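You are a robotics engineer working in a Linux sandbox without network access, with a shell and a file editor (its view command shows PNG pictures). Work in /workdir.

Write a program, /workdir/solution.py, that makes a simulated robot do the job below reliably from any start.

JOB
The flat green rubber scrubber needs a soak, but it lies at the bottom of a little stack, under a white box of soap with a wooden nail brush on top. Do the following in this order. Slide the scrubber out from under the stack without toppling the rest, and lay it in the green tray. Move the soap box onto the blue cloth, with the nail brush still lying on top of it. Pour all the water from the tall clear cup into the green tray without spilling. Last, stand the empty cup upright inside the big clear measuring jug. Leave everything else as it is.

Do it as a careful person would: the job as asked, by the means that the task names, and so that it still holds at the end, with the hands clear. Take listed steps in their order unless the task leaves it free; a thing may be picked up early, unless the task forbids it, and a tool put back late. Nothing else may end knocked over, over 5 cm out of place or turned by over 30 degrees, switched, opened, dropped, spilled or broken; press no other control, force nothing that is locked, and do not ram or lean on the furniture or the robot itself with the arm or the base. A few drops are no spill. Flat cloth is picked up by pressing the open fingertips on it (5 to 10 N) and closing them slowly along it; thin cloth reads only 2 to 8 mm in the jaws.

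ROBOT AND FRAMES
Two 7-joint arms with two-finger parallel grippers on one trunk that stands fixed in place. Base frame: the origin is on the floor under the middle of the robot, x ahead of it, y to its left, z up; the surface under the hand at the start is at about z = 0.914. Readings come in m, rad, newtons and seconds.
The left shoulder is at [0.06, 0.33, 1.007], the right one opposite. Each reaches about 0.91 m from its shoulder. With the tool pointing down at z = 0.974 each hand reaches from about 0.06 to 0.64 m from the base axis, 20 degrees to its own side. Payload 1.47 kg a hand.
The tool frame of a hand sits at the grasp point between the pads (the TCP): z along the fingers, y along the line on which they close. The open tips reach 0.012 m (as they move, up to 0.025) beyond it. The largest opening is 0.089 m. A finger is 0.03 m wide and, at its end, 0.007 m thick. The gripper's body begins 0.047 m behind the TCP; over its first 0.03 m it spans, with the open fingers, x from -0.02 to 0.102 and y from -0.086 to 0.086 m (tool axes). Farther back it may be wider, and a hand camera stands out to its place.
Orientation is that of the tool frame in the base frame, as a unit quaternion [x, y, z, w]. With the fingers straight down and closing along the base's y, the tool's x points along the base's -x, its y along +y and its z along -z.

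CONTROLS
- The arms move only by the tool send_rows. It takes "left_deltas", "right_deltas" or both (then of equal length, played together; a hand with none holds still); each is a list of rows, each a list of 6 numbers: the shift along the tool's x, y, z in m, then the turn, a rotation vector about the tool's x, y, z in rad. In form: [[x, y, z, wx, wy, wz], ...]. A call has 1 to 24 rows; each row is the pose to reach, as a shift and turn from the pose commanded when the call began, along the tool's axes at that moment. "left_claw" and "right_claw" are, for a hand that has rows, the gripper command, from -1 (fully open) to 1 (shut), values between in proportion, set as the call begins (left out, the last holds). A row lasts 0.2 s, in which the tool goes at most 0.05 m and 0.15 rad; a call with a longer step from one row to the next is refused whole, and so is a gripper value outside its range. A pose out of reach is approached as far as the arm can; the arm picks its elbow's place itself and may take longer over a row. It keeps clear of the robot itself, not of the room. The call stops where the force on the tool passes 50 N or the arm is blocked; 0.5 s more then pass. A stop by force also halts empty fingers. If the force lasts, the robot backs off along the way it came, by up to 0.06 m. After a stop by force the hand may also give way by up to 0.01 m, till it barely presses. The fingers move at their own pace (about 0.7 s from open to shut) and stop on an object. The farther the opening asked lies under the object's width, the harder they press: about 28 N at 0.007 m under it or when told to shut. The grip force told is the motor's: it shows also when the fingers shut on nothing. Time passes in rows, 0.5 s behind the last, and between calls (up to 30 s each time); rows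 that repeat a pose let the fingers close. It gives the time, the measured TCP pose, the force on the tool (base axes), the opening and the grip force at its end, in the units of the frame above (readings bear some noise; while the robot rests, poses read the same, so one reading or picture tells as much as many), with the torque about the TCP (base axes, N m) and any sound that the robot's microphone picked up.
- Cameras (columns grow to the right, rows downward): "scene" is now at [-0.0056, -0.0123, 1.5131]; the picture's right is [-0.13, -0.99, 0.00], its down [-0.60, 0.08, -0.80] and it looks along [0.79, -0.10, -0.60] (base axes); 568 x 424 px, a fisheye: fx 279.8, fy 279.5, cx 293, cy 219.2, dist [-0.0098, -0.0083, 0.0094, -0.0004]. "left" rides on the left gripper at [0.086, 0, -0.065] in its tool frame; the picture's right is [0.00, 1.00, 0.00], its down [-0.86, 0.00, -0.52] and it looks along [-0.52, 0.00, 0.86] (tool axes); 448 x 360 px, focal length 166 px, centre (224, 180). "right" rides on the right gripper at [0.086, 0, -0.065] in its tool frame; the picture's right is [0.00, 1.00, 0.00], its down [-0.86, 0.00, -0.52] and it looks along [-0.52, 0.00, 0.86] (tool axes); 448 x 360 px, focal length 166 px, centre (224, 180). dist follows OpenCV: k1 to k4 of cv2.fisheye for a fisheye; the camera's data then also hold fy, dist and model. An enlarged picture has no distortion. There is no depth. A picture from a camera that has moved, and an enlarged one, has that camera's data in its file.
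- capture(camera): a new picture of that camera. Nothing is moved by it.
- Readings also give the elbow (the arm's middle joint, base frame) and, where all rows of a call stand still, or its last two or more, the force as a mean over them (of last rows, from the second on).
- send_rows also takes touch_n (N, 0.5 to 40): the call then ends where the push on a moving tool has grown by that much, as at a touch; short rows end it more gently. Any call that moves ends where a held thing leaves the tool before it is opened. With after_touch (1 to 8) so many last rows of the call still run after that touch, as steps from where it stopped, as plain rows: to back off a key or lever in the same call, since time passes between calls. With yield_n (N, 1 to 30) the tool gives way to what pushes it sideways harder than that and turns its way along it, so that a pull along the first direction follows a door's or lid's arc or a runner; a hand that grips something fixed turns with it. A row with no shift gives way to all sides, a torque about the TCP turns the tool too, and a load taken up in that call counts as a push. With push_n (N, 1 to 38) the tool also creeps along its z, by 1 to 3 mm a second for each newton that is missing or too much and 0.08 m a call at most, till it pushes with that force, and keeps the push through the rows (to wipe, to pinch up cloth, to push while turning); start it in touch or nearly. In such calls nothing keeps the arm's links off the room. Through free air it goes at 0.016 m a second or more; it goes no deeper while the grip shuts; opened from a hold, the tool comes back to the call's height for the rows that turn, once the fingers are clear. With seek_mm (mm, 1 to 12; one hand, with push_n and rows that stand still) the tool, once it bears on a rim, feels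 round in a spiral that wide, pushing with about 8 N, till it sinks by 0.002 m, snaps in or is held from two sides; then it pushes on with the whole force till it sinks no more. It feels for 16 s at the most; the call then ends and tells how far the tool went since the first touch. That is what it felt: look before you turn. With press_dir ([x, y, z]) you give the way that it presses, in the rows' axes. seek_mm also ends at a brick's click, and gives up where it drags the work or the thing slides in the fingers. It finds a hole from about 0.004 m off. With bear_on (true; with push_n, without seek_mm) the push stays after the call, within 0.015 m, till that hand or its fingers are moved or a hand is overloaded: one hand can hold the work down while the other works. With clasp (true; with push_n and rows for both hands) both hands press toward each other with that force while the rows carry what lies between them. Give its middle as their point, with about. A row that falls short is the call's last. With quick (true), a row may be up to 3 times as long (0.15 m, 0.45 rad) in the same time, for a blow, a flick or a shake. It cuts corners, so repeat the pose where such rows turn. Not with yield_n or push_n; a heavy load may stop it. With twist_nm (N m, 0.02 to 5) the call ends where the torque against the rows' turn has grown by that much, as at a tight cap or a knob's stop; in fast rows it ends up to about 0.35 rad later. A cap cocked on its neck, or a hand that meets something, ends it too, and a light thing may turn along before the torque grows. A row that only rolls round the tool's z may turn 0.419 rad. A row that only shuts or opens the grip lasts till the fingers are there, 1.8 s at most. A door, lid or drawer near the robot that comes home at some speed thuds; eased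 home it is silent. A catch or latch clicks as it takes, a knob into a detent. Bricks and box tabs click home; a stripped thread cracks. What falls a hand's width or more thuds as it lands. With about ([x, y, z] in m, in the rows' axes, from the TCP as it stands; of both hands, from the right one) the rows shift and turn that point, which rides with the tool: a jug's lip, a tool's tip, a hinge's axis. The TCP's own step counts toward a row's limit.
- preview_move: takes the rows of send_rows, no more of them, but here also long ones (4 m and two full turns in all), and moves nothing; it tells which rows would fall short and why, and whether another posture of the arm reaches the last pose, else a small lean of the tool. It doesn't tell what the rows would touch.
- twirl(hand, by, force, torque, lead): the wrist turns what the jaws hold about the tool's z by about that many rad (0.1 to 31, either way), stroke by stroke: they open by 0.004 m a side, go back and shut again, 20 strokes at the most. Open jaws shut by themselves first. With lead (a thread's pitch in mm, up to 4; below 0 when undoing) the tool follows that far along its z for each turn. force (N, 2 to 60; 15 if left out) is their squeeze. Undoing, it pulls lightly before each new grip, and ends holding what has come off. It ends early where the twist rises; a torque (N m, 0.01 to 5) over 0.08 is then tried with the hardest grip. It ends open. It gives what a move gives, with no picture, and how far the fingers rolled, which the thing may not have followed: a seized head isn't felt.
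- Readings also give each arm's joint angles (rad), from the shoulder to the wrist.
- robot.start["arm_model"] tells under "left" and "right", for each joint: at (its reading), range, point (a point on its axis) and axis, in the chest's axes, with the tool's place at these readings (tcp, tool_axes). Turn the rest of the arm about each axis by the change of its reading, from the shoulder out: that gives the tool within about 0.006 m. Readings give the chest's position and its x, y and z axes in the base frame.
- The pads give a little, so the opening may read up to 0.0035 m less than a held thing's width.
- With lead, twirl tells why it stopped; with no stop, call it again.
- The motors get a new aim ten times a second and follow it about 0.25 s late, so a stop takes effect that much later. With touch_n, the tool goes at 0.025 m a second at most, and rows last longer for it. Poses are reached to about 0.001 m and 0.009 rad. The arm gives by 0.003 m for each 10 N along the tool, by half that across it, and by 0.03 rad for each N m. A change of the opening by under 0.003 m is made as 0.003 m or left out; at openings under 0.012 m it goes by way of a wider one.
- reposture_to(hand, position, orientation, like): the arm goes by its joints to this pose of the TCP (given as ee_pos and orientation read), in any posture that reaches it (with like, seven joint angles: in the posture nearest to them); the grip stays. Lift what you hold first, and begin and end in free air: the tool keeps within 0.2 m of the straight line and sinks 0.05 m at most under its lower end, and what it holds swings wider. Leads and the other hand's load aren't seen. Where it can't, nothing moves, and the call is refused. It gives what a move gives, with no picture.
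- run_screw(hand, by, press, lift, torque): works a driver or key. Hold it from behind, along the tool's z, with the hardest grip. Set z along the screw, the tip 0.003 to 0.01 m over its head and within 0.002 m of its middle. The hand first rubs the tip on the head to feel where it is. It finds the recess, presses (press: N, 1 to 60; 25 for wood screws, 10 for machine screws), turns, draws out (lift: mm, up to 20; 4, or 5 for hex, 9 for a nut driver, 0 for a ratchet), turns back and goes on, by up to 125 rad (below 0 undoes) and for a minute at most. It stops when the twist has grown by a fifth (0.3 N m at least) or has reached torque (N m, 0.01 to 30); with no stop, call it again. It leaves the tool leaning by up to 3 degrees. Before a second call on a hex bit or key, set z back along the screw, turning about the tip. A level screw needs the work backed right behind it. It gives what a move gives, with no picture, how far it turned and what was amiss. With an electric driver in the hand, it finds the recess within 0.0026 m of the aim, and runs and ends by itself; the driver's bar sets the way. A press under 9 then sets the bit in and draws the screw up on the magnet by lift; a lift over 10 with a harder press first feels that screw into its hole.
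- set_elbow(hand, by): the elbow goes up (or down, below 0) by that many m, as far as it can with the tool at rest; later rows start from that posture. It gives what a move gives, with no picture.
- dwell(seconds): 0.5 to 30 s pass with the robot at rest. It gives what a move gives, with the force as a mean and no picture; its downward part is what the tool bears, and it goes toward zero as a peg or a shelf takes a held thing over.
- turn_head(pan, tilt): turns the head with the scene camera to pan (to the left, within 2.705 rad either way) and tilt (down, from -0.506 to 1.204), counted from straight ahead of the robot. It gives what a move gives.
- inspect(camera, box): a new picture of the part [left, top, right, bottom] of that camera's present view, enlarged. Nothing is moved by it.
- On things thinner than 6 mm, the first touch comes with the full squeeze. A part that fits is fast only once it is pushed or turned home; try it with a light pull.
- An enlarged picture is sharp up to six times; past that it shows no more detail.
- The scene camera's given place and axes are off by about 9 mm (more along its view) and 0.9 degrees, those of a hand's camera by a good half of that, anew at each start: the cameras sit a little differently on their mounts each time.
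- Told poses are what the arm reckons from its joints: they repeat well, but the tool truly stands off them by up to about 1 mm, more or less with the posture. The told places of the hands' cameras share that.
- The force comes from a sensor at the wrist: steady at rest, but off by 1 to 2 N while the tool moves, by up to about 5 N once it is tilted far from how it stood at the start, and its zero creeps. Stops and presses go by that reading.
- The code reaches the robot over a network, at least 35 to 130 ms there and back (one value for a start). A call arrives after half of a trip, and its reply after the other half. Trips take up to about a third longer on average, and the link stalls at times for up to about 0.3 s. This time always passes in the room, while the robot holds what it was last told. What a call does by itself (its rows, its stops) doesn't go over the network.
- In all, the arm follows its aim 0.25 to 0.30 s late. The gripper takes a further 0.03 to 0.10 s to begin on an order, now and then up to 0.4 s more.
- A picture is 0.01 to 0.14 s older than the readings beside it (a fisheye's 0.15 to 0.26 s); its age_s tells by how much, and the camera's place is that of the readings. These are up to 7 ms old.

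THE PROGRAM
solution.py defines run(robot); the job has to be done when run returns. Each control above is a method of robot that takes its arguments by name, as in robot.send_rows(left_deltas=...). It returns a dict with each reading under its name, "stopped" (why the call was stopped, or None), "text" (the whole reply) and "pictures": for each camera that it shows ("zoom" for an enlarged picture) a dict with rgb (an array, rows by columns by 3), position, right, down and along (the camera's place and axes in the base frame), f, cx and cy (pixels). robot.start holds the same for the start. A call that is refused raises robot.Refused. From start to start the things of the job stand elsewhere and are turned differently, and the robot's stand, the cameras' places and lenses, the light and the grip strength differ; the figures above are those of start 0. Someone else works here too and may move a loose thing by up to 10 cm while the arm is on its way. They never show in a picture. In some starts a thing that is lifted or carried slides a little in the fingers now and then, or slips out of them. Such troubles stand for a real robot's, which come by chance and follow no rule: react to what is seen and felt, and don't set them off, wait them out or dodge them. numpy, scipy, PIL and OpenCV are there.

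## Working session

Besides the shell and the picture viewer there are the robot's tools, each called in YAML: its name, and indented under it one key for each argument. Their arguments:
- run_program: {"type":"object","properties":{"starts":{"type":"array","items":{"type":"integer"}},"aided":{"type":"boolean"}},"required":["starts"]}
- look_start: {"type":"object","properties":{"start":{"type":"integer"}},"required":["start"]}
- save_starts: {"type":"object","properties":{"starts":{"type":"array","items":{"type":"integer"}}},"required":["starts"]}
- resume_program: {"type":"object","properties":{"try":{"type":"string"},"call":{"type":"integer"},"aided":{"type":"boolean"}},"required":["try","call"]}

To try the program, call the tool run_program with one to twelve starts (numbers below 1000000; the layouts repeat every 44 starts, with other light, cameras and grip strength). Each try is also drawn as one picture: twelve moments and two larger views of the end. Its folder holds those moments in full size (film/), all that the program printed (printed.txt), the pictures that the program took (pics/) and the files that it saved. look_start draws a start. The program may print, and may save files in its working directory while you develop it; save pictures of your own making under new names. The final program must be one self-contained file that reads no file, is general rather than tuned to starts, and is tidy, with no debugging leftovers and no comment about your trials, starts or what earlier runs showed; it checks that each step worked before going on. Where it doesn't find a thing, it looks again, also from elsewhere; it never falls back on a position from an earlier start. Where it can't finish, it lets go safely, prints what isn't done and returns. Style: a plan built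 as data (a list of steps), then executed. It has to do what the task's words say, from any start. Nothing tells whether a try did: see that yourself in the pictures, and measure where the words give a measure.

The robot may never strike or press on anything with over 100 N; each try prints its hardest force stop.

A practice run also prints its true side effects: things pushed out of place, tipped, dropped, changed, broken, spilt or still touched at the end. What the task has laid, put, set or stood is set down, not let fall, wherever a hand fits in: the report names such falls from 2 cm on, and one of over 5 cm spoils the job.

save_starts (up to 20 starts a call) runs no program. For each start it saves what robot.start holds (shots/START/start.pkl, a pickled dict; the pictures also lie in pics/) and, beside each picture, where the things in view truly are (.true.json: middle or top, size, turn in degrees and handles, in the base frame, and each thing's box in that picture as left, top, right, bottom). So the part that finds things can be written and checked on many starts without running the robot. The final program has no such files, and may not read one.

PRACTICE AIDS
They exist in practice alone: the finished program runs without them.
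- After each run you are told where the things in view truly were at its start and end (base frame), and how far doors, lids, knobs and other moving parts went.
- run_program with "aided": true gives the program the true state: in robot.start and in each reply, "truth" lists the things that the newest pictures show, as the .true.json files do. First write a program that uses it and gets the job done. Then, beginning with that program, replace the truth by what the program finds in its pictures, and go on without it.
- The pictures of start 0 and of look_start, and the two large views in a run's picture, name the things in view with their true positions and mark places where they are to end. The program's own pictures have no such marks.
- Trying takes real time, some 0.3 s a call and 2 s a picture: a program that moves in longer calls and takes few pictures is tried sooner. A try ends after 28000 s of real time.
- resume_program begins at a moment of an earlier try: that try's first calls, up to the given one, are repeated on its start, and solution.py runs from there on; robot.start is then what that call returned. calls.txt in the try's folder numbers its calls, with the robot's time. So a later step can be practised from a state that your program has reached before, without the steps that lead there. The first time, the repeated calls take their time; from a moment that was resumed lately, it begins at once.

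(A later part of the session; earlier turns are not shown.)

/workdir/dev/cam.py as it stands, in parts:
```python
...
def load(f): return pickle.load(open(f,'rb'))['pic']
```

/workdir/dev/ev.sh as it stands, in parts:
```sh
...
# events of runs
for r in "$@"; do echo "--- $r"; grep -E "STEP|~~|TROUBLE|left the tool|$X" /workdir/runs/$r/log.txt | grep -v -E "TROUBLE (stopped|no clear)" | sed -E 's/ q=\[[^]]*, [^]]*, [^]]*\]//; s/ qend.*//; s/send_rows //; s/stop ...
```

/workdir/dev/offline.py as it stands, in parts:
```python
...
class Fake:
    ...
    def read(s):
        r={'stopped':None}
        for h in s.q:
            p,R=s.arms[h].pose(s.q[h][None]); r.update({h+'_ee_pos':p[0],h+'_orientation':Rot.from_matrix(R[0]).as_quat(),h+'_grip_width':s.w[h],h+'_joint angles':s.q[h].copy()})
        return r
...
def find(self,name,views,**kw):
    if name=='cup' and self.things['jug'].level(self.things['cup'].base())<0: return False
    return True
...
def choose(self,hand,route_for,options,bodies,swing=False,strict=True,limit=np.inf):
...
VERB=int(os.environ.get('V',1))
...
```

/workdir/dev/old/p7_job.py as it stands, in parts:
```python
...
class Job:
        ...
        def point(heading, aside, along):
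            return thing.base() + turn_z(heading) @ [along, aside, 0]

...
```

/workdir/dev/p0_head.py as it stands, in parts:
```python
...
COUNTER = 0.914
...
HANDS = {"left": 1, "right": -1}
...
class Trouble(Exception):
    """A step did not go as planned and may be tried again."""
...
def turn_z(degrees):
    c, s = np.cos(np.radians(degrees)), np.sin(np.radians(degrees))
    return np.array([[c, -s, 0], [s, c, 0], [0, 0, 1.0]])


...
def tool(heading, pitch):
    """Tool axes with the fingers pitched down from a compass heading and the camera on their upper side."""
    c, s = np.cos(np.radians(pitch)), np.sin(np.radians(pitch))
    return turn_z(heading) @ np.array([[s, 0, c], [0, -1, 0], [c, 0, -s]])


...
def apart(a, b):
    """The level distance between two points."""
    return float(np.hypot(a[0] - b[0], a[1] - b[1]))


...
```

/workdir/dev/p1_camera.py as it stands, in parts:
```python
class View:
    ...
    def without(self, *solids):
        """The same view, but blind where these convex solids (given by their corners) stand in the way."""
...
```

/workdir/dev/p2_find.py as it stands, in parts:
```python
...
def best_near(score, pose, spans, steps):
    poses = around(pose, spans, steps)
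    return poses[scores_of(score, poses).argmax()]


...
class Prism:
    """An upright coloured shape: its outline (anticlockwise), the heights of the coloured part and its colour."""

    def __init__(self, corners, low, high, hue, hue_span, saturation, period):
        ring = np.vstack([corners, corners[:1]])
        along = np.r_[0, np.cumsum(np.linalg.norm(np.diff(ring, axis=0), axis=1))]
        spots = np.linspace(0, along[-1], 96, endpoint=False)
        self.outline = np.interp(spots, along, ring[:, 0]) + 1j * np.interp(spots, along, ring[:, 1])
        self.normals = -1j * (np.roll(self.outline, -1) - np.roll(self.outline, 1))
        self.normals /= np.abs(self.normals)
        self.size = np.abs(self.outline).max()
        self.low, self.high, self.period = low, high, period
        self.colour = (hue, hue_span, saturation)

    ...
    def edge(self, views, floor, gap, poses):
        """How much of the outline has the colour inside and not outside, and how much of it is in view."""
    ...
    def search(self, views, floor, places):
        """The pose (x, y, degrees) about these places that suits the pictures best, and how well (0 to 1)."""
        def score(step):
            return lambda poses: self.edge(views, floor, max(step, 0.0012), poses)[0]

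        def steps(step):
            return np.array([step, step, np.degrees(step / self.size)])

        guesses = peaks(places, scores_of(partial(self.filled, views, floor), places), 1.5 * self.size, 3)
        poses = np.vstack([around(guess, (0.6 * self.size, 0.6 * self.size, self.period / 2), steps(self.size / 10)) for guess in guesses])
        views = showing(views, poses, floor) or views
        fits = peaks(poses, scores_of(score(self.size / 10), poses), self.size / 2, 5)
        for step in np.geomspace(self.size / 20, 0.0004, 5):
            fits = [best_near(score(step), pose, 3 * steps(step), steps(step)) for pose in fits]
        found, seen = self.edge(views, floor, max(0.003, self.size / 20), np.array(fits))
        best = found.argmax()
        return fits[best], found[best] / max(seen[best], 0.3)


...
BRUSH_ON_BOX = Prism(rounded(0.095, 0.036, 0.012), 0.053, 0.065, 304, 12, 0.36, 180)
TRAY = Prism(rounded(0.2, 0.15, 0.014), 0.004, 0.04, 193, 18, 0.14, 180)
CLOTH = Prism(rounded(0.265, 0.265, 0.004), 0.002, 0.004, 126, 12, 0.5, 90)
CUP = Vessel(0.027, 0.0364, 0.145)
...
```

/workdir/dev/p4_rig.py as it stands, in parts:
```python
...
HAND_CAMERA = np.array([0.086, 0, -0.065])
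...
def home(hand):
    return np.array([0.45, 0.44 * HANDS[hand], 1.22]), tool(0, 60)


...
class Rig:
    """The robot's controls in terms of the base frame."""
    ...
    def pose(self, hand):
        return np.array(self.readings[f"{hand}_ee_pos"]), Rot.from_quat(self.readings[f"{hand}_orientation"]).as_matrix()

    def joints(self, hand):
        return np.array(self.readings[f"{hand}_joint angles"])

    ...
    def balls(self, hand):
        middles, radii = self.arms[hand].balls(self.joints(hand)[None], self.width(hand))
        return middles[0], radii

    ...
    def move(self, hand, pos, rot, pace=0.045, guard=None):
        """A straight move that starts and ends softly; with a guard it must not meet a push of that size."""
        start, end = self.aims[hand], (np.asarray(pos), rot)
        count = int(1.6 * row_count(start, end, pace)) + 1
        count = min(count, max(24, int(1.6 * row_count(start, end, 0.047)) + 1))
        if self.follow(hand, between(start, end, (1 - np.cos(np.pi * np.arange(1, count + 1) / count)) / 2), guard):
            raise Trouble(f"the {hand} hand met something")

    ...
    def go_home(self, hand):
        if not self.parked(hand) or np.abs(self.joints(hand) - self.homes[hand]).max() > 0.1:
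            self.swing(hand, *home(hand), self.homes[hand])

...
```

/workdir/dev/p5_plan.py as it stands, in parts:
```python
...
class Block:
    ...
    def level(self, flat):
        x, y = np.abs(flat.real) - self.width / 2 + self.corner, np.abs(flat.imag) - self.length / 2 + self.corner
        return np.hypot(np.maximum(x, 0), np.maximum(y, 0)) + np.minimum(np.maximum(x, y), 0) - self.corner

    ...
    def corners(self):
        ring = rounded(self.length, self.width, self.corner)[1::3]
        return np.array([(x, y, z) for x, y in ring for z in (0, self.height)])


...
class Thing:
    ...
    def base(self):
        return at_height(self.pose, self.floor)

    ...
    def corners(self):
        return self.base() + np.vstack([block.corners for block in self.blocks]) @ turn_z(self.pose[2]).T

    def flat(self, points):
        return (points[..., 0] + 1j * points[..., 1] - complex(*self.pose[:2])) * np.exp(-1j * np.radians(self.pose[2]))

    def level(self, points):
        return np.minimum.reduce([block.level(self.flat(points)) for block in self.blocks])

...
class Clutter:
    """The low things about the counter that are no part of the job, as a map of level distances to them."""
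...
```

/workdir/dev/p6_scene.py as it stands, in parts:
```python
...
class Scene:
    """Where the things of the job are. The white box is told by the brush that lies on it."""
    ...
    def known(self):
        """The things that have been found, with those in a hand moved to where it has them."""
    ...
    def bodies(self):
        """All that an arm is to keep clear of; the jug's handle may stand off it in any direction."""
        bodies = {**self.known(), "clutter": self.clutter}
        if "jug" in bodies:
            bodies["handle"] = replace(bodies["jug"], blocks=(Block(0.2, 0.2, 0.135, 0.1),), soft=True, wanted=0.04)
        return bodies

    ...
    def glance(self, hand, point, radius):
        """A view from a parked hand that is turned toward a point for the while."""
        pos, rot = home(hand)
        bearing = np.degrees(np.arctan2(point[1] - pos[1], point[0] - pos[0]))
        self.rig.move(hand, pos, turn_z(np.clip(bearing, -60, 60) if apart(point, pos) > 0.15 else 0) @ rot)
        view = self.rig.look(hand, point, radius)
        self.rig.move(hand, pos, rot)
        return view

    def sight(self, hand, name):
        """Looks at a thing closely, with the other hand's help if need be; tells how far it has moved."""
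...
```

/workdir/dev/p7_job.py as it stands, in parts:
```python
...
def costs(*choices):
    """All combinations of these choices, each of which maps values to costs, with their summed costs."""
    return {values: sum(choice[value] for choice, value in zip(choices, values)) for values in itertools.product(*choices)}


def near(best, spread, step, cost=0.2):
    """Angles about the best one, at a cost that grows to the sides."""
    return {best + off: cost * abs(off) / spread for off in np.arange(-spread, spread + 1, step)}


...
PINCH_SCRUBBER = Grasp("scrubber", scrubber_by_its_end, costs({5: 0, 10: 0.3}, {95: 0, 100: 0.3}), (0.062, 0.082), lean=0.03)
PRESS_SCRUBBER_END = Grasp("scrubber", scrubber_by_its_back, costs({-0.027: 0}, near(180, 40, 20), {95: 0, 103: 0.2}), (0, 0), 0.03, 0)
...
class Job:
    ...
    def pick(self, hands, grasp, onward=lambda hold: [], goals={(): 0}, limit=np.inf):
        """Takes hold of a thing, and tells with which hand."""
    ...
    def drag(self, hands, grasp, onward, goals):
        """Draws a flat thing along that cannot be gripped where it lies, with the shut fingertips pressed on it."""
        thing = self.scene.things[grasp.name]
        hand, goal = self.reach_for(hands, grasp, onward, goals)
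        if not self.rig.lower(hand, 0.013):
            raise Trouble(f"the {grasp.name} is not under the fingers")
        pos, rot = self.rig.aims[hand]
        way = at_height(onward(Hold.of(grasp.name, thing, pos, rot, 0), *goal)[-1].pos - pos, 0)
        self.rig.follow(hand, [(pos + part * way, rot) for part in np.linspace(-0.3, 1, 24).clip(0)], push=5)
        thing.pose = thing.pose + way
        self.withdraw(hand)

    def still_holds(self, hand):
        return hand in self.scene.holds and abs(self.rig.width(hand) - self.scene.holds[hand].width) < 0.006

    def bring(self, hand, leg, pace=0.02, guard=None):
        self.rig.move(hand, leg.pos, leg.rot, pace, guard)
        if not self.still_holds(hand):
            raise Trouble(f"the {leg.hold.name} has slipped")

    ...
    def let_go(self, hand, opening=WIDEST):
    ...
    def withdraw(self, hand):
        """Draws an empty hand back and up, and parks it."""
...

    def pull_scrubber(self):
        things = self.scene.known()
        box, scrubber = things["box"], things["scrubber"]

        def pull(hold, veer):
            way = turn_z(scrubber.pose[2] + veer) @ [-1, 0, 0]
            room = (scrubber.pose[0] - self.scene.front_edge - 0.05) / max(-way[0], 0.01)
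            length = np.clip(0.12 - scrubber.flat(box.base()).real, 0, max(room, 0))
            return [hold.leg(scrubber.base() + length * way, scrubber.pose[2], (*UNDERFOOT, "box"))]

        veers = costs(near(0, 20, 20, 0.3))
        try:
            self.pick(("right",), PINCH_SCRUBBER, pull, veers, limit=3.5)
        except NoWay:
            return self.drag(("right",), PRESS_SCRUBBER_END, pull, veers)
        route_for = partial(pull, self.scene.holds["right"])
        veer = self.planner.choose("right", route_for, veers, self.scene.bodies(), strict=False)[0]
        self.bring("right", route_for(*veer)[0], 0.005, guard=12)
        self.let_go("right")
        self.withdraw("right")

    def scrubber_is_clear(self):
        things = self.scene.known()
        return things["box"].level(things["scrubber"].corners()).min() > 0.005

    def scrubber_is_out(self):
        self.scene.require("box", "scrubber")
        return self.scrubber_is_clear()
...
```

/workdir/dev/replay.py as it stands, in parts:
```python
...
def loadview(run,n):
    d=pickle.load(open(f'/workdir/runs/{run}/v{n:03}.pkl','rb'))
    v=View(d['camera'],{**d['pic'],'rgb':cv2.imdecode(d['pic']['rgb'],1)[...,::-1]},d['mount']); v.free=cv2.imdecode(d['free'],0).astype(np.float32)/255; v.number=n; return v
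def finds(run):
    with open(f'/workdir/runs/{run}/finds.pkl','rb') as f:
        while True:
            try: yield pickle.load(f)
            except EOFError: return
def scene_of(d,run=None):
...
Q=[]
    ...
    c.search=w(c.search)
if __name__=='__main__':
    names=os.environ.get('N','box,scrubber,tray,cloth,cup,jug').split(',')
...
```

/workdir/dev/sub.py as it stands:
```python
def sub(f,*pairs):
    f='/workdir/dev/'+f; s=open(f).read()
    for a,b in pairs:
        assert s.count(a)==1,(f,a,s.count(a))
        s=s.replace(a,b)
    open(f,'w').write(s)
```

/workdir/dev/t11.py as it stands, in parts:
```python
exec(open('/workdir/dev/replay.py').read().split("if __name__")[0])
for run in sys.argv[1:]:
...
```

```bash
cd /workdir && unset X; for r in 30 33 35; do echo "-- $r"; grep -E "STEP|~~|TROUBLE" runs/039_start$r/log.txt | cut -c1-140 | uniq; done; awk '/STEP slide/{p=1} /STEP lay/{p=0} p' runs/039_start30/log.txt | tail -19 | head -13 | sed -E 's/ q=\[[^]]*, [^]]*, [^]]*\]//; s/ qend.*//; s/np.float..//g' | cut -c1-140; grep -B6 -A1 "~~ truth tray" runs/039_start33/log.txt | sed -E 's/ q=\[[^]]*, [^]]*, [^]]*\]//; s/ qend.*//; s/np.float..//g' | cut -c1-170
```

```text
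-- 30
== STEP look over the counter
== STEP slide the scrubber out from under the stack
  !! TROUBLE no clear way for the right hand
  ~~ truth scrubber [0.5, -0.199, 0.921, 0.0, 0.0] -> [0.439, -0.197, 0.932, 2.0, 15.0]
  ~~ truth scrubber [0.439, -0.197, 0.932, 2.0, 15.0] -> [0.443, -0.198, 0.921, 2.0, 0.0]
== STEP lay the scrubber in the tray
  ~~ truth scrubber [0.443, -0.198, 0.921, 2.0, 0.0] -> [0.469, -0.11, 0.921, -15.0, 0.0]
  !! TROUBLE the scrubber has been moved
  ~~ slid scrubber by [0.004, -0.004, -0.002] tilt 1.0 at z 0.962 call 146
== STEP move the soap box with the brush onto the cloth
  !! TROUBLE no clear way for the left hand
== STEP pour the water into the tray
  ~~ slid cup by [-0.001, -0.001, -0.021] tilt 1.0 at z 1.056 call 222
  !! TROUBLE the tray does not stay in place
== STEP stand the cup in the jug
== STEP see that the scrubber and the box have stayed in place
-- 33
== STEP look over the counter
== STEP slide the scrubber out from under the stack
  ~~ truth tray [0.445, 0.075, 0.934, 174.0, 0.0] -> [0.441, 0.08, 0.934, 173.0, 0.0]
== STEP lay the scrubber in the tray
  ~~ slid scrubber by [0.006, -0.003, -0.002] tilt 1.0 at z 0.927 call 123
== STEP move the soap box with the brush onto the cloth
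== STEP pour the water into the tray
  ~~ slid cup by [0.0, -0.002, 0.005] tilt 0.0 at z 1.082 call 205
  ~~ slid cup by [0.0, -0.001, 0.007] tilt 0.0 at z 1.079 call 209
== STEP stand the cup in the jug
  ~~ slid cup by [0.062, -0.085, -0.117] tilt 85.0 at z 0.949 call 246
  !! TROUBLE stopped in row 13 (right hand): the held thing left the tool; the commanded pose is now the measured one
  !! TROUBLE no clear way for the right hand
  !! TROUBLE no clear way for the left hand
== STEP see that the scrubber and the box have stayed in place
-- 35
== STEP look over the counter
== STEP slide the scrubber out from under the stack
== STEP lay the scrubber in the tray
== STEP move the soap box with the brush onto the cloth
== STEP pour the water into the tray
  !! TROUBLE the tray is no longer to be seen
  ~~ slid cup by [-0.001, -0.0, -0.01] tilt 1.0 at z 1.057 call 349
== STEP stand the cup in the jug
== STEP see that the scrubber and the box have stayed in place
  ~~ truth scrubber [0.439, -0.197, 0.932, 2.0, 15.0] -> [0.443, -0.198, 0.921, 2.0, 0.0]
78 t=135.4 send_rows right 10r at [0.3676, -0.1874, 1.0266] F[-0.1, 0.3, 0.1] w=0.0 
79 t=137.4 send_rows right 7r at [0.3672, -0.1871, 1.1675] F[-0.1, 0.4, -0.2] w=0.0 
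80 t=139.2 send_rows right 1r at [0.3672, -0.1873, 1.1674] F[-0.5, 0.4, -0.1] w=0.0889 
82 t=143.2 reposture_to right 0r at [0.4503, -0.4408, 1.2198] F[-0.8, -0.2, 0.1] w=0.0889 
83 t=144.3 send_rows left 2r at [0.5397, -0.1744, 0.9573] F[-0.8, 0.9, -2.9] w=0.0612 
84 t=147.7 send_rows left 24r at [0.5404, -0.1749, 0.9413] F[-0.8, 1.0, -1.0] w=0.0612 stopped in row 14 (left hand): the force on the tool 
85 t=148.7 send_rows left 1r at [0.5404, -0.1749, 0.9413] F[-1.1, 0.9, -1.2] w=0.0778 
  plan left withdraw [0.08, 0.6] c=0.24 9/9 0.1s {'box': 0.013}
87 t=152.5 send_rows left 10r at [0.5544, -0.1169, 0.995] F[-1.0, 1.0, -1.1] w=0.0778 
88 t=155.0 send_rows left 9r at [0.5538, -0.1164, 1.1739] F[-0.7, 0.7, -1.4] w=0.0778 
89 t=156.0 send_rows left 1r at [0.5543, -0.1163, 1.1739] F[-1.2, 1.0, -1.2] w=0.0886 
91 t=159.3 reposture_to left 0r at [0.4495, 0.4413, 1.2199] F[0.4, -0.1, -0.1] w=0.0886 
  plan right withdraw [0.08, 0.6] c=0.09 9/9 0.0s {}
80 t=137.4 send_rows right 10r at [0.3687, -0.101, 1.0159] F[-0.1, -0.2, 0.3] w=0.0889 
81 t=139.4 send_rows right 7r at [0.3684, -0.1014, 1.1739] F[-0.2, -0.1, 0.4] w=0.0889 
82 t=143.0 reposture_to right 0r at [0.45, -0.4402, 1.2202] F[-0.2, -0.2, 0.2] w=0.0889 
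83 t=144.1 send_rows left 2r at [0.5432, -0.0782, 0.9579] F[0.0, 0.0, -1.5] w=0.0612 
84 t=147.5 send_rows left 24r at [0.5432, -0.0785, 0.9416] F[-0.2, 0.0, 0.3] w=0.0612 stopped in row 14 (left hand): the force on the tool changed by as much as was asked
  ~~ truth tray [0.445, 0.075, 0.934, 174.0, 0.0] -> [0.441, 0.08, 0.934, 173.0, 0.0]
85 t=148.6 send_rows left 1r at [0.5431, -0.0785, 0.9414] F[-0.3, 0.0, 0.1] w=0.0776 
```

```bash
cd /workdir && grep -H -E "~~ slid|left the tool" runs/0{1,2,3}*/log.txt | grep -v TROUBLE | sed -E 's#runs/##; s#/log.txt:##; s/ q=\[[^]]*\]//; s/: the held thing.*/ OUT/; s/send_rows //; s/stopped in //; s/ F\[[^]]*\]//' | awk '{ if ($0 ~ /slid/) { match($0,/\[.*\]/); s=substr($0,RSTART+1,RLENGTH-2); split(s,a,","); if (a[3] < -0.0045) print } else print }' | cut -c1-130
```

```text
011_start0209 t=425.6 left 17r at [0.4169, 0.3944, 1.0446] w=0.0543 row 11 (left hand) OUT
011_start14137 t=265.5 left 23r at [0.504, 0.4072, 1.1504] w=0.0488 row 18 (left hand) OUT
014_start16155 t=286.3 left 7r at [0.5315, -0.1049, 1.0093] w=0.0488 row 6 (left hand) OUT
014_start16  ~~ slid cup by [0.049, -0.057, -0.205] tilt 83.0 at z 0.951 call 273
014_start16273 t=523.4 right 24r at [0.4495, -0.2076, 1.2247] w=0.06 row 9 (right hand) OUT
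014_start18279 t=546.4 right 15r at [0.514, -0.1235, 1.1838] w=0.06 row 11 (right hand) OUT
018_start18  ~~ slid cup by [-0.0, 0.001, -0.027] tilt 0.0 at z 1.13 call 49
021_start10  ~~ slid soap by [-0.0, 0.0, -0.005] tilt 0.0 at z 0.931 call 160
021_start10249 t=430.5 left 24r at [0.5105, -0.1138, 1.026] w=0.0555 row 11 (left hand) OUT
021_start10  ~~ slid cup by [0.03, -0.093, -0.229] tilt 86.0 at z 0.947 call 280
021_start10280 t=475.4 right 24r at [0.4969, -0.224, 1.2289] w=0.06 row 10 (right hand) OUT
021_start11  ~~ slid scrubber by [-0.007, -0.048, -0.079] tilt 0.0 at z 0.921 call 117
021_start11117 t=201.9 right 24r at [0.406, -0.0968, 1.0167] w=0.0483 row 7 (right hand) OUT
021_start11  ~~ slid scrubber by [0.001, -0.045, -0.079] tilt 0.0 at z 0.921 call 148
021_start11148 t=248.2 right 24r at [0.4084, -0.0148, 1.0177] w=0.0483 row 11 (right hand) OUT
021_start14  ~~ slid scrubber by [0.001, -0.008, -0.078] tilt 0.0 at z 0.921 call 116
021_start14116 t=196.0 right 9r at [0.452, -0.1072, 1.0166] w=0.0481 row 9 (right hand) OUT
021_start14  ~~ slid soap by [-0.0, 0.0, -0.007] tilt 0.0 at z 1.003 call 187
021_start14  ~~ slid cup by [0.099, 0.139, -0.226] tilt 82.0 at z 0.951 call 275
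021_start14275 t=475.8 right 24r at [0.4951, -0.2107, 1.2293] w=0.0596 row 10 (right hand) OUT
021_start15  ~~ slid cup by [0.071, -0.066, -0.228] tilt 85.0 at z 0.948 call 245
021_start15245 t=425.2 right 17r at [0.4638, -0.1217, 1.2277] w=0.0599 row 17 (right hand) OUT
021_start15  ~~ slid cup by [-0.0, -0.057, -0.08] tilt 86.0 at z 0.946 call 300
021_start15300 t=520.5 right 7r at [0.539, -0.194, 1.0345] w=0.054 row 7 (right hand) OUT
021_start16  ~~ slid scrubber by [0.01, -0.052, -0.079] tilt 0.0 at z 0.921 call 117
021_start16117 t=200.9 right 24r at [0.397, 0.0226, 1.0171] w=0.0477 row 11 (right hand) OUT
021_start18  ~~ slid soap by [0.0, 0.001, -0.057] tilt 0.0 at z 0.931 call 193
021_start18193 t=336.7 left 7r at [0.4835, -0.1146, 1.0029] w=0.0496 row 5 (left hand) OUT
021_start18  ~~ slid soap by [-0.0, 0.0, -0.005] tilt 1.0 at z 1.005 call 223
021_start18  ~~ slid cup by [-0.0, -0.001, -0.013] tilt 1.0 at z 1.053 call 263
024_start59  ~~ slid cup by [-0.0, -0.012, -0.075] tilt 173.0 at z 0.991 call 209
024_start59209 t=369.6 left 20r at [0.4556, -0.1127, 1.0813] w=0.0548 row 20 (left hand) OUT
026_start20116 t=198.3 right 9r at [0.4019, -0.1541, 0.9973] w=0.0475 row 7 (right hand) OUT
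030_start103  ~~ slid cup by [0.0, 0.0, -0.018] tilt 1.0 at z 1.049 call 196
030_start103  ~~ slid cup by [0.004, -0.059, -0.084] tilt 47.0 at z 0.984 call 245
030_start103245 t=427.1 right 7r at [0.4715, -0.1208, 1.1307] w=0.06 row 7 (right hand) OUT
030_start98  ~~ slid soap by [0.001, 0.0, -0.006] tilt 0.0 at z 1.004 call 194
030_start99  ~~ slid scrubber by [0.004, -0.001, -0.078] tilt 0.0 at z 0.921 call 116
030_start99116 t=186.2 right 7r at [0.4032, -0.1548, 1.0154] w=0.0477 row 7 (right hand) OUT
030_start99  ~~ slid scrubber by [0.008, -0.048, -0.078] tilt 1.0 at z 0.922 call 147
030_start99147 t=231.7 right 24r at [0.4127, -0.054, 1.0171] w=0.048 row 9 (right hand) OUT
039_start30  ~~ slid cup by [-0.001, -0.001, -0.021] tilt 1.0 at z 1.056 call 222
039_start33  ~~ slid cup by [0.062, -0.085, -0.117] tilt 85.0 at z 0.949 call 246
039_start33246 t=432.8 right 15r at [0.4282, -0.2682, 1.1297] w=0.0597 row 13 (right hand) OUT
039_start35  ~~ slid cup by [-0.001, -0.0, -0.01] tilt 1.0 at z 1.057 call 349
```

```bash
cd /workdir && cat > dev/t13.py <<'PY'
import glob
exec(open('/workdir/dev/replay.py').read().split("if __name__")[0])
for run in sys.argv[1:]:
    for d in finds(run):
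        if d['name']!='tray' or len(d['views'])!=2 or 'cup' not in d['held']: continue
        s=scene_of(d); V=[loadview(run,n) for n in d['views']]; known=s.known()
        V=[v.without(*(known[o].corners() for o in {'box','cup'})) for v in V]
        old=d['before']['tray'][0]; T=d['truth'].get('tray'); got=d['got'][-1][0]
        true=old if T is None else np.array([*T[:2],T[3]])
        out=[]
        for p in (true,got):
            for st in (0.002,0.001): p=best_near(lambda ps:TRAY.edge(V,COUNTER,0.002,ps)[0],p,(2*st,2*st,1000*st),(st,st,500*st))
            r=[TRAY.edge([v],COUNTER,0.006,p[None]) for v in V]
            out.append(' '.join(f'{f[0]:.2f}/{n[0]:.2f}' for f,n in r))
        print(run[:3]+run[9:],d['views'],'true',out[0],'| got',out[1] if apart(got,true)>0.01 else '=', 'oldoff %.3f'%apart(old,true))
PY
python3 dev/t13.py 039_start30 039_start35 039_start28 039_start33 $(cd runs; ls -d 024_* 026_* 030_*)
```

```text
03930 [85, 86] true 0.15/0.16 0.00/0.00 | got 0.24/0.38 0.00/0.06 oldoff 0.001
03930 [87, 88] true 0.08/0.12 0.00/0.00 | got 0.12/0.18 0.00/0.03 oldoff 0.030
03930 [90, 91] true 0.15/0.16 0.00/0.00 | got 0.21/0.39 0.00/0.06 oldoff 0.002
03930 [92, 93] true 0.08/0.12 0.00/0.00 | got 0.11/0.19 0.00/0.09 oldoff 0.031
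03930 [95, 96] true 0.12/0.12 0.00/0.00 | got 0.22/0.41 0.00/0.06 oldoff 0.001
03930 [97, 98] true 0.09/0.14 0.00/0.00 | got 0.10/0.19 -0.00/0.09 oldoff 0.030
03930 [100, 101] true 0.15/0.16 0.00/0.00 | got 0.23/0.38 0.00/0.06 oldoff 0.001
03930 [102, 103] true 0.08/0.12 0.00/0.00 | got 0.08/0.16 0.00/0.03 oldoff 0.031
03930 [105, 106] true 0.09/0.10 0.00/0.00 | got 0.22/0.39 0.00/0.06 oldoff 0.002
03930 [107, 108] true 0.07/0.12 0.00/0.00 | got 0.10/0.20 0.00/0.09 oldoff 0.032
03930 [122, 123] true 0.15/0.15 0.63/0.66 | got = oldoff 0.001
03935 [73, 74] true 0.12/0.13 0.00/0.00 | got 0.16/0.25 0.00/0.00 oldoff 0.001
03935 [75, 76] true 0.13/0.16 0.00/0.00 | got 0.07/0.38 0.09/0.36 oldoff 0.065
03935 [90, 91] true 0.09/0.09 0.00/0.00 | got 0.12/0.22 0.00/0.00 oldoff 0.001
03935 [105, 106] true 0.09/0.10 0.00/0.00 | got 0.16/0.25 0.00/0.00 oldoff 0.001
03935 [107, 108] true 0.03/0.06 0.00/0.00 | got 0.18/0.22 0.00/0.00 oldoff 0.063
03935 [109, 110] true 0.02/0.09 0.00/0.00 | got 0.11/0.22 0.00/0.00 oldoff 0.122
03935 [124, 125] true 0.19/0.22 0.81/0.84 | got = oldoff 0.001
03928 [73, 74] true 0.03/0.03 0.41/0.44 | got = oldoff 0.001
03933 [73, 74] true 0.03/0.06 0.64/0.69 | got = oldoff 0.000
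02417 [73, 74] true -0.00/0.03 0.62/0.66 | got = oldoff 0.000
02444 [73, 74] true 0.03/0.06 0.79/0.84 | got = oldoff 0.001
02446 [73, 74] true 0.03/0.06 0.65/0.69 | got = oldoff 0.001
02447 [73, 74] true 0.00/0.03 0.66/0.69 | got = oldoff 0.001
02448 [85, 86] true 0.14/0.19 0.49/0.53 | got = oldoff 0.002
02453 [73, 74] true 0.02/0.06 0.59/0.62 | got = oldoff 0.001
02454 [85, 86] true 0.06/0.09 0.60/0.64 | got = oldoff 0.000
02455 [73, 74] true 0.03/0.03 0.00/0.00 | got 0.11/0.25 0.01/0.28 oldoff 0.001
02459 [73, 74] true 0.09/0.18 0.54/0.59 | got = oldoff 0.000
02620 [97, 98] true 0.06/0.06 0.63/0.66 | got = oldoff 0.000
02621 [73, 74] true 0.00/0.00 0.00/0.00 | got 0.08/0.31 0.00/0.00 oldoff 0.000
02621 [76, 77] true 0.03/0.06 0.00/0.00 | got 0.13/0.25 0.00/0.00 oldoff 0.000
02622 [97, 98] true 0.06/0.09 0.49/0.52 | got = oldoff 0.000
02623 [73, 74] true 0.15/0.19 0.29/0.31 | got = oldoff 0.000
02624 [73, 74] true 0.14/0.16 0.20/0.22 | got = oldoff 0.000
02625 [73, 74] true 0.15/0.19 0.03/0.04 | got = oldoff 0.000
030103 [73, 74] true 0.02/0.06 0.54/0.56 | got = oldoff 0.001
03049 [73, 74] true 0.16/0.19 0.73/0.75 | got = oldoff 0.000
03056 [73, 74] true 0.12/0.17 0.00/0.00 | got 0.15/0.38 0.00/0.00 oldoff 0.001
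03063 [73, 74] true 0.19/0.22 0.69/0.72 | got = oldoff 0.001
03066 [85, 86] true 0.03/0.06 0.51/0.53 | got = oldoff 0.001
03091 [73, 74] true 0.00/0.03 0.65/0.69 | got = oldoff 0.002
03098 [85, 86] true 0.22/0.28 0.52/0.56 | got = oldoff 0.000
03099 [97, 98] true 0.17/0.19 0.75/0.78 | got = oldoff 0.000
```

```bash
cd /workdir/dev && python3 - <<'PY'
from sub import sub
sub('p2_find.py',
('''    """An upright coloured shape: its outline (anticlockwise), the heights of the coloured part and its colour."""

    def __init__(self, corners, low, high, hue, hue_span, saturation, period):''',
'''    """An upright coloured shape: its outline (anticlockwise), the heights of the coloured part and its colour.

    A fit counts in full only where enough of the outline is in view; a plain outline needs more."""

    def __init__(self, corners, low, high, hue, hue_span, saturation, period, enough=0.3):'''),
('self.low, self.high, self.period = low, high, period','self.low, self.high, self.period, self.enough = low, high, period, enough'),
('found[best] / max(seen[best], 0.3)','found[best] / max(seen[best], self.enough)'),
('0.004, 0.04, 193, 18, 0.14, 180)','0.004, 0.04, 193, 18, 0.14, 180, enough=0.7)'),
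('0.002, 0.004, 126, 12, 0.5, 90)','0.002, 0.004, 126, 12, 0.5, 90, enough=0.7)'))
sub('p6_scene.py',
('''        """A view from a parked hand that is turned toward a point for the while."""
        pos, rot = home(hand)
        bearing = np.degrees(np.arctan2(point[1] - pos[1], point[0] - pos[0]))
        self.rig.move(hand, pos, turn_z(np.clip(bearing, -60, 60) if apart(point, pos) > 0.15 else 0) @ rot)
''','''        """A view from a parked hand that is turned toward a point for the while, and bent up at the wrist for a far one."""
        pos, rot = home(hand)
        distance, bearing = apart(point, pos), np.degrees(np.arctan2(point[1] - pos[1], point[0] - pos[0]))
        heading = np.clip(bearing, -60, 60) if distance > 0.15 else 0
        turned = tool(heading, np.interp(distance, (0.35, 0.7), (60, 35)))
        self.rig.move(hand, pos + 0.2 * (turned - turn_z(heading) @ rot)[:, 2], turned)
'''))
PY
cd .. && cat > dev/t14.py <<'PY'
import sys; sys.argv=sys.argv[:1]
exec(open('/workdir/dev/offline.py').read().split("if __name__")[0])
for hand,side in HANDS.items():
  for pt in [(0.43,-0.26),(0.43,-0.1),(0.73,0.03),(0.73,-0.13),(0.4,0.05),(0.5,-0.5),(0.9,0.4)]:
    f=Fake(pickle.load(open('/workdir/shots/35/start.pkl','rb'))); rig=Rig(f); [rig.go_home(h) for h in HANDS]; sc=Scene(rig); p=np.array([pt[0],side*pt[1],0.93]); out=[]
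    def look(h,point,r):
        q=rig.joints(h); a=rig.arms[h]; m,rad=rig.balls(h); pos,rot=rig.pose(h); l=(p-pos-rot@HAND_CAMERA)@rot; c=np.array([l[1],l@[-.86,0,-.52]])/(l@[-.52,0,.86])*166+[224,180]
        print(hand,pt,'range %.2f'%np.minimum(q-a.low,a.high-q).min(),'maxy %.3f'%(side*m[:,1]+rad).max(),'miny %.3f'%(side*m[:,1]-rad).min(),'maxx %.2f'%(m[:,0]+rad).max(),'px',c.round())
    rig.look=look; sc.glance(hand,p,0.2)
PY
python3 dev/t14.py
cat > dev/t15.py <<'PY'
exec(open('/workdir/dev/replay.py').read().split("if __name__")[0])
for run in sys.argv[1:]:
    for d in finds(run):
        n=d['name']
        if n not in('tray','cloth') or len(d['views'])>3: continue
        s=scene_of(d); V=[loadview(run,k) for k in d['views']]; Q.clear(); old=d['before'][n][0]; ok=s.find(n,V,just_seen=len(V)==2); T=d['truth'].get(n); T=old if T is None else T
        e=apart(Q[-1][0],T)
        if ok<0.6 or e>0.008: print(run[:3]+run[9:],n,d['held'],d['views'],'ok' if ok else 'NO',[round(float(q[1]),2) for q in Q],'err %.3f'%e)
PY
(python3 dev/t15.py 039_start30 039_start35 039_start28 039_start33 $(cd runs; ls -d 026_*) > tmp/a.txt & python3 dev/t15.py $(cd runs; ls -d 024_* 030_*) > tmp/b.txt; wait); cat tmp/a.txt tmp/b.txt
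```

```text
left (0.43, -0.26) range 1.43 maxy 0.609 miny 0.231 maxx 0.53 px [320. 100.]
left (0.43, -0.1) range 1.47 maxy 0.603 miny 0.229 maxx 0.52 px [319.  80.]
left (0.73, 0.03) range 1.43 maxy 0.596 miny 0.228 maxx 0.52 px [224.  53.]
left (0.73, -0.13) range 1.44 maxy 0.606 miny 0.230 maxx 0.53 px [236.  72.]
left (0.4, 0.05) range 1.49 maxy 0.598 miny 0.228 maxx 0.51 px [321.  76.]
left (0.5, -0.5) range 1.43 maxy 0.609 miny 0.231 maxx 0.53 px [320.  60.]
left (0.9, 0.4) range 1.11 maxy 0.529 miny 0.225 maxx 0.52 px [224.  48.]
right (0.43, -0.26) range 1.43 maxy 0.609 miny 0.231 maxx 0.53 px [128. 100.]
right (0.43, -0.1) range 1.47 maxy 0.603 miny 0.229 maxx 0.52 px [129.  80.]
right (0.73, 0.03) range 1.43 maxy 0.596 miny 0.228 maxx 0.52 px [224.  53.]
right (0.73, -0.13) range 1.44 maxy 0.606 miny 0.230 maxx 0.53 px [212.  72.]
right (0.4, 0.05) range 1.49 maxy 0.599 miny 0.228 maxx 0.51 px [127.  76.]
right (0.5, -0.5) range 1.43 maxy 0.609 miny 0.231 maxx 0.53 px [128.  60.]
right (0.9, 0.4) range 1.11 maxy 0.529 miny 0.225 maxx 0.52 px [224.  48.]
03930 tray ['cup'] [85, 86] NO [0.31, 0.18] err 0.070
03930 tray ['cup'] [87, 88] NO [0.16, 0.18] err 0.043
03930 tray ['cup'] [90, 91] NO [0.31, 0.3] err 0.031
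03930 tray ['cup'] [92, 93] NO [0.12, 0.15] err 0.102
03930 tray ['cup'] [95, 96] NO [0.31, 0.19] err 0.065
03930 tray ['cup'] [97, 98] NO [0.17, 0.14] err 0.102
03930 tray ['cup'] [100, 101] NO [0.31, 0.31] err 0.031
03930 tray ['cup'] [102, 103] NO [0.13, 0.14] err 0.044
03930 tray ['cup'] [105, 106] NO [0.3, 0.3] err 0.031
03930 tray ['cup'] [107, 108] NO [0.14, 0.14] err 0.102
03935 tray ['cup'] [73, 74] NO [0.21, 0.22] err 0.065
03935 tray ['cup'] [75, 76] NO [0.19, 0.25] err 0.227
03935 tray ['cup'] [75, 76, 77] NO [0.19, 0.25] err 0.227
03935 tray ['cup'] [90, 91] NO [0.21, 0.18] err 0.071
03935 tray ['cup'] [90, 91, 92] NO [0.21, 0.18] err 0.071
03935 tray ['cup'] [105, 106] NO [0.19, 0.22] err 0.063
03935 tray ['cup'] [107, 108] NO [0.26, 0.27] err 0.091
03935 tray ['cup'] [109, 110] NO [0.18, 0.14] err 0.179
03935 tray ['cup'] [109, 110, 111] NO [0.18, 0.14] err 0.179
02621 tray ['cup'] [73, 74] NO [0.0, 0.11] err 0.580
02621 tray ['cup'] [73, 74, 75] NO [0.3, 0.3] err 0.036
02621 tray ['cup'] [76, 77] NO [0.15, 0.13] err 0.056
02621 tray ['cup'] [76, 77, 78] NO [0.38, 0.32] err 0.017
02624 tray ['cup'] [73, 74] ok [0.5] err 0.000
02625 tray ['cup'] [73, 74] NO [0.29, 0.29] err 0.000
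02455 tray ['cup'] [73, 74] NO [0.19, 0.22] err 0.141
02455 tray ['cup'] [73, 74, 75] NO [0.23, 0.11] err 0.129
03056 tray ['cup'] [73, 74] NO [0.22, 0.22] err 0.036
```

```bash
cd /workdir/dev && python3 - <<'PY'
from sub import sub
s=open('p7_job.py').read()
old=s[s.index('        veers = costs(near(0, 20, 20, 0.3))'):s.index('    def scrubber_is_clear')]
new='''        veers = costs(near(0, 20, 20, 0.3))
        with suppress(NoWay):
            self.pick(("right",), PINCH_SCRUBBER, pull, veers, limit=4.5)
        if self.still_holds("right"):
            route_for = partial(pull, self.scene.holds["right"])
            veer = self.planner.choose("right", route_for, veers, self.scene.bodies(), strict=False)[0]
            self.bring("right", route_for(*veer)[0], 0.005, guard=12)
            self.let_go("right")
            return self.withdraw("right")
        for _ in range(3):
            self.drag(("right",), PRESS_SCRUBBER_END, pull, veers)
            self.scene.sight("left", "scrubber")
            if scrubber.flat(box.base()).real > 0.09:
                return
        raise Trouble("the scrubber does not follow the fingers")

'''
sub('p7_job.py',(old,new),('''    def pull_scrubber(self):
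''','''    def pull_scrubber(self):
        """Pinches the scrubber's end, or drags it where there is no room for the open jaws."""
'''),('.clip(0)], push=5)','.clip(0)], push=8)'))
PY
cat > stress.py <<'PY'
"""random layouts on the arm model: stress.py first count"""
import sys,io,contextlib
args=sys.argv[1:]; sys.argv=sys.argv[:1]
exec(open('/workdir/dev/offline.py').read().split("if __name__")[0])
CL=cv2.imread('/workdir/runs/039_start28/clutter.png',0)[::-1,::-1]/2500
def make(seed):
    r=np.random.default_rng(seed); b=np.array([r.choice([.459,.509,.509,.509,.559]),r.choice([-.105,-.155,-.155,-.205]),0])
    S=Scene(None).things
    while True:
        o={'scrubber':b+[-.009,.006,0],'box':b,'cloth':b+[.222,.233,0],'tray':b+[r.uniform(-.13,0),r.uniform(.14,.43),r.uniform(-90,90)],
           'cup':b+[r.uniform(-.15,.05),r.uniform(.28,.7),0],'jug':b+[r.uniform(-.135,.01),-r.uniform(.125,.39)**1 if r.random()<.5 else -r.uniform(.125,.2),0]}
        for k in o: S[k].pose=o[k]
        t=S['tray']; c=t.corners()
        if t.level(S['cup'].base())<.055 or t.level(S['box'].corners()).min()<.015 or c[:,0].min()<b[0]-.2 or c[:,0].max()>b[0]+.09: continue
        return o
def survey(self):
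    for k,v in CUR.items(): self.things[k].pose=v.copy()
    self.front_edge=CUR['box'][0]-0.2; d=(CUR['box'][:2]-[.459,-.155])/0.002
    self.clutter=Clutter(cv2.warpAffine(CL,np.array([[1,0,d[1]],[0,1,d[0]]]),CL.shape[::-1],borderMode=cv2.BORDER_REPLICATE))
Scene.survey=survey
ATTEMPTS=3; VERB=int(os.environ.get('V',1))
st=pickle.load(open('/workdir/shots/30/start.pkl','rb'))
seeds=range(int(args[0]),int(args[0])+int(args[1])) if len(args)==2 else map(int,args[0].split(','))
for seed in seeds:
    CUR=make(seed); buf=io.StringIO(); t0=time.time()
    with contextlib.redirect_stdout(buf): run(Fake(st))
    txt=buf.getvalue(); import re; cs=[float(c) for c in re.findall(r' c=([0-9.]+)',txt)]
    print(seed,'OK ' if 'job is done' in txt else 'BAD','drag' if '[-0.027' in txt else '','maxc %.1f'%max(cs+[0]),'%.0fs'%(time.time()-t0),{k:np.round(v,2).tolist() for k,v in CUR.items() if k not in('scrubber','cloth')},flush=True)
    open(f'/workdir/tmp/stress{seed}.txt','w').write(txt)
PY
cd .. && export OMP_NUM_THREADS=1 OPENBLAS_NUM_THREADS=1; (timeout 540 python3 dev/stress.py 0 30 > tmp/s1.txt 2>&1 & timeout 540 python3 dev/stress.py 100 30 > tmp/s2.txt 2>&1; wait); cat tmp/s1.txt tmp/s2.txt | wc -l; cat tmp/s1.txt tmp/s2.txt | awk '/BAD/ || /drag/ || $0 !~ /maxc [0-3]\./' | sed "s/[{}',]//g; s/ 0.0\]/]/g"
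```

```text
51
0 BAD  maxc 3.2 39s box: [0.56 -0.16] tray: [0.46 -0.0 -87.03] cup: [0.57 0.51] jug: [0.51 -0.32]
3 OK  drag maxc 4.1 17s box: [0.56 -0.1] tray: [0.44 0.15 3.01] cup: [0.5 0.42] jug: [0.53 -0.25]
5 OK  drag maxc 3.0 17s box: [0.51 -0.2] tray: [0.48 0.08 -38.56] cup: [0.37 0.24] jug: [0.43 -0.34]
9 OK   maxc 4.5 18s box: [0.51 -0.2] tray: [0.44 0.08 -78.27] cup: [0.36 0.42] jug: [0.52 -0.35]
13 BAD  maxc 2.0 23s box: [0.56 -0.2] tray: [0.44 0.17 -0.38] cup: [0.46 0.4] jug: [0.57 -0.39]
14 OK  drag maxc 2.3 16s box: [0.46 -0.2] tray: [0.4 0.15 -78.56] cup: [0.44 0.38] jug: [0.38 -0.35]
15 OK  drag maxc 2.8 30s box: [0.56 -0.16] tray: [0.53 0.09 15.8] cup: [0.46 0.46] jug: [0.46 -0.29]
17 OK  drag maxc 2.0 23s box: [0.51 -0.2] tray: [0.46 -0.06 -57.76] cup: [0.39 0.27] jug: [0.46 -0.57]
110 OK   maxc 4.1 19s box: [0.51 -0.2] tray: [0.45 0.14 0.4] cup: [0.41 0.44] jug: [0.38 -0.34]
111 OK  drag maxc 2.3 18s box: [0.51 -0.1] tray: [0.47 0.23 -58.48] cup: [0.51 0.41] jug: [0.39 -0.23]
113 OK   maxc 4.0 15s box: [0.51 -0.1] tray: [0.48 0.1 73.62] cup: [0.53 0.25] jug: [0.52 -0.25]
115 OK  drag maxc 2.5 14s box: [0.51 -0.16] tray: [0.47 0.09 -81.84] cup: [0.41 0.28] jug: [0.43 -0.29]
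122 BAD drag maxc 1.7 27s box: [0.56 -0.2] tray: [0.5 -0.04 -75.1] cup: [0.53 0.32] jug: [0.47 -0.35]
124 BAD  maxc 3.6 31s box: [0.56 -0.2] tray: [0.53 0.22 44.65] cup: [0.54 0.47] jug: [0.45 -0.36]
125 OK   maxc 4.2 17s box: [0.51 -0.2] tray: [0.44 0.05 -57.67] cup: [0.38 0.4] jug: [0.49 -0.35]
```

```bash
cd /workdir && for s in 0 13 122 124 17; do echo "--- $s"; grep -v "^Not done" tmp/stress$s.txt | sed -E 's/Job.reach_for.<locals>.route_for//; s/np.float..//g' | awk '!seen[$0]++' | cut -c1-170 | head -12; done
```

```text
--- 0
   left  reach_fo [[-1, 42], []] c=0.32 15/30 0.1s {'box': 0.011, 'tray': 0.015}
   right reach_fo [[5, 95], [0.0]] c=3.21 28/60 0.1s {'range': 0.176, 'other arm': 0.009, 'box': 0.007, 'tray': 0.013, 'handle': -0.014}
   right reach_fo [[1, 90.0], [0.0]] c=0.27 176/210 1.1s {'handle': 0.023}
   FAIL left  leg 1 {'reach': '0.17/0.002', 'stretch': '0.50/0.153'}
   FAIL right  leg 4 {'reach': '0.00/-0.025', 'range': '0.82/0.732', 'stretch': '0.49/0.309', 'pace': '0.90/0.326', 'tray': '0.93/0.031', 'cloth': '1.00/0.067', 'handle':
   right reach_fo [[1, 90], []] c=1.12 30/30 0.2s {'box': 0.004, 'handle': 0.014}
   FAIL left  leg 1 {'reach': '0.00/-0.012', 'range': '0.97/0.584', 'stretch': '0.50/0.141'}
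   FAIL right  leg 4 {'reach': '0.00/-0.025', 'range': '0.82/0.687', 'stretch': '0.40/0.293', 'pace': '0.90/0.318', 'tray': '0.93/0.042', 'cloth': '1.00/0.069', 'handle':
   right reach_fo [[1, 90], []] c=1.07 30/30 0.1s {'box': 0.004, 'clutter': 0.011, 'handle': 0.019}
   FAIL left  leg 3 {'reach': '0.03/0.002', 'stretch': '0.37/0.275'}
   FAIL right  leg 4 {'reach': '0.00/-0.025', 'range': '0.85/0.705', 'stretch': '0.41/0.300', 'pace': '0.92/0.308', 'tray': '0.93/0.046', 'handle': '0.83/0.026'}
   right reach_fo [[1, 90], []] c=0.84 30/30 0.1s {'box': 0.004, 'handle': 0.026}
--- 13
   left  reach_fo [[-1, 42], []] c=0.27 15/30 0.1s {'box': 0.011}
   right reach_fo [[5, 100], [0.0]] c=1.97 20/60 0.1s {'range': 0.133, 'other arm': 0.009, 'box': 0.008, 'handle': 0.015}
   right reach_fo [[1, 90.0], [0.0]] c=0.08 144/210 0.8s {}
   FAIL left  leg 1 {'reach': '0.00/-0.025', 'stretch': '0.50/0.124', 'box': '0.97/0.040'}
   FAIL right  leg 4 {'reach': '0.00/-0.002', 'range': '0.82/0.703', 'stretch': '0.46/0.277', 'pace': '0.91/0.311', 'handle': '0.33/0.015'}
   right reach_fo [[1, 90], []] c=1.10 30/30 0.1s {'box': 0.004, 'handle': 0.015}
   FAIL left  leg 4 {'reach': '0.18/0.002', 'range': '0.90/0.633', 'stretch': '0.26/0.238', 'pace': '0.99/0.351'}
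   FAIL right  leg 4 {'reach': '0.00/-0.002', 'range': '0.82/0.744', 'stretch': '0.48/0.302', 'pace': '0.83/0.316'}
   right reach_fo [[1, 90], []] c=0.71 30/30 0.1s {'box': 0.004}
--- 122
   left  reach_fo [[-1, 42], []] c=0.27 15/30 0.1s {'box': 0.011}
   FAIL right  leg 3 {'range': '0.33/0.133', 'tray': '0.88/0.210', 'jug': '0.88/0.110', 'handle': '0.50/0.112'}
   right reach_fo [[-0.027, 140.0, 103], [0.0]] c=1.66 103/150 0.2s {'other arm': 0.007, 'box': 0.012, 'handle': 0.014}
   right reach_fo [[-1, 80.0], [0.0]] c=1.33 178/210 0.7s {'handle': -0.002}
   FAIL left  leg 1 {'reach': '0.00/-0.025', 'stretch': '0.50/0.124', 'box': '0.97/0.040'}
   FAIL right  leg 4 {'reach': '0.00/-0.002', 'range': '0.82/0.703', 'stretch': '0.46/0.277', 'pace': '0.91/0.311', 'scrubber': '1.00/0.100', 'tray': '0.93/0.044', 'handl
   right reach_fo [[1, 90], []] c=0.96 30/30 0.1s {'box': 0.004, 'handle': 0.02}
   FAIL left  leg 1 {'reach': '0.00/-0.035', 'range': '0.97/0.576', 'stretch': '0.50/0.134', 'box': '0.97/0.051'}
   FAIL right  leg 4 {'reach': '0.00/-0.002', 'range': '0.82/0.706', 'stretch': '0.46/0.270', 'pace': '0.92/0.328', 'scrubber': '1.00/0.105', 'tray': '0.94/0.046', 'handl
   right reach_fo [[1, 90], []] c=0.80 30/30 0.1s {'box': 0.004, 'clutter': 0.011}
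--- 124
   left  reach_fo [[-1, 42], []] c=0.27 15/30 0.2s {'box': 0.011}
   right reach_fo [[5, 95], [0.0]] c=3.56 14/60 0.2s {'range': 0.076, 'other arm': 0.009, 'box': 0.007, 'handle': -0.016}
   FAIL right  leg 4 {'reach': '0.10/0.002', 'range': '0.92/0.715', 'stretch': '0.63/0.273', 'pace': '0.87/0.266', 'handle': '0.67/0.021'}
   left  reach_fo [[-1, 80.0], [-30.0]] c=0.57 88/210 1.0s {'handle': 0.021}
   FAIL left  leg 1 {'reach': '0.00/-0.025', 'stretch': '0.50/0.124', 'box': '0.97/0.040'}
   FAIL right  leg 4 {'reach': '0.00/-0.002', 'range': '0.82/0.703', 'stretch': '0.46/0.277', 'pace': '0.91/0.311', 'handle': '0.96/0.045'}
   right reach_fo [[1, 90], []] c=0.71 30/30 0.1s {'box': 0.004}
   FAIL left  leg 4 {'reach': '0.18/0.002', 'range': '0.90/0.633', 'stretch': '0.26/0.238', 'pace': '0.99/0.351'}
   FAIL right  leg 4 {'reach': '0.00/-0.002', 'range': '0.82/0.744', 'stretch': '0.48/0.302', 'pace': '0.83/0.316', 'jug': '1.00/0.120', 'handle': '0.97/0.087'}
--- 17
   left  reach_fo [[-1, 48], []] c=1.97 5/30 0.1s {'box': 0.007, 'tray': 0.0}
   FAIL right  leg 2 {'range': '0.55/0.233', 'tray': '0.45/0.207'}
   right reach_fo [[-0.027, 180.0, 103], [20.0]] c=1.88 50/150 0.2s {'other arm': 0.006, 'box': 0.012, 'tray': 0.006}
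   right reach_fo [[-1, 100.0], [0.0]] c=0.67 166/210 0.7s {'tray': 0.007}
   FAIL left  leg 3 {'reach': '0.17/0.002', 'stretch': '0.13/0.278', 'box': '0.93/0.039'}
   right reach_fo [[1, 76], [-42.0, [0.05, 0]]] c=1.29 45/1080 7.5s {'box': 0.006}
   left  reach_fo [[60.0, 14], [0.0, 1]] c=0.60 222/1980 7.2s {'cup': 0.015}
   right reach_fo [[0.0, 90], [-60.0241921953417]] c=0.07 469/525 2.4s {}
The job is done.
```

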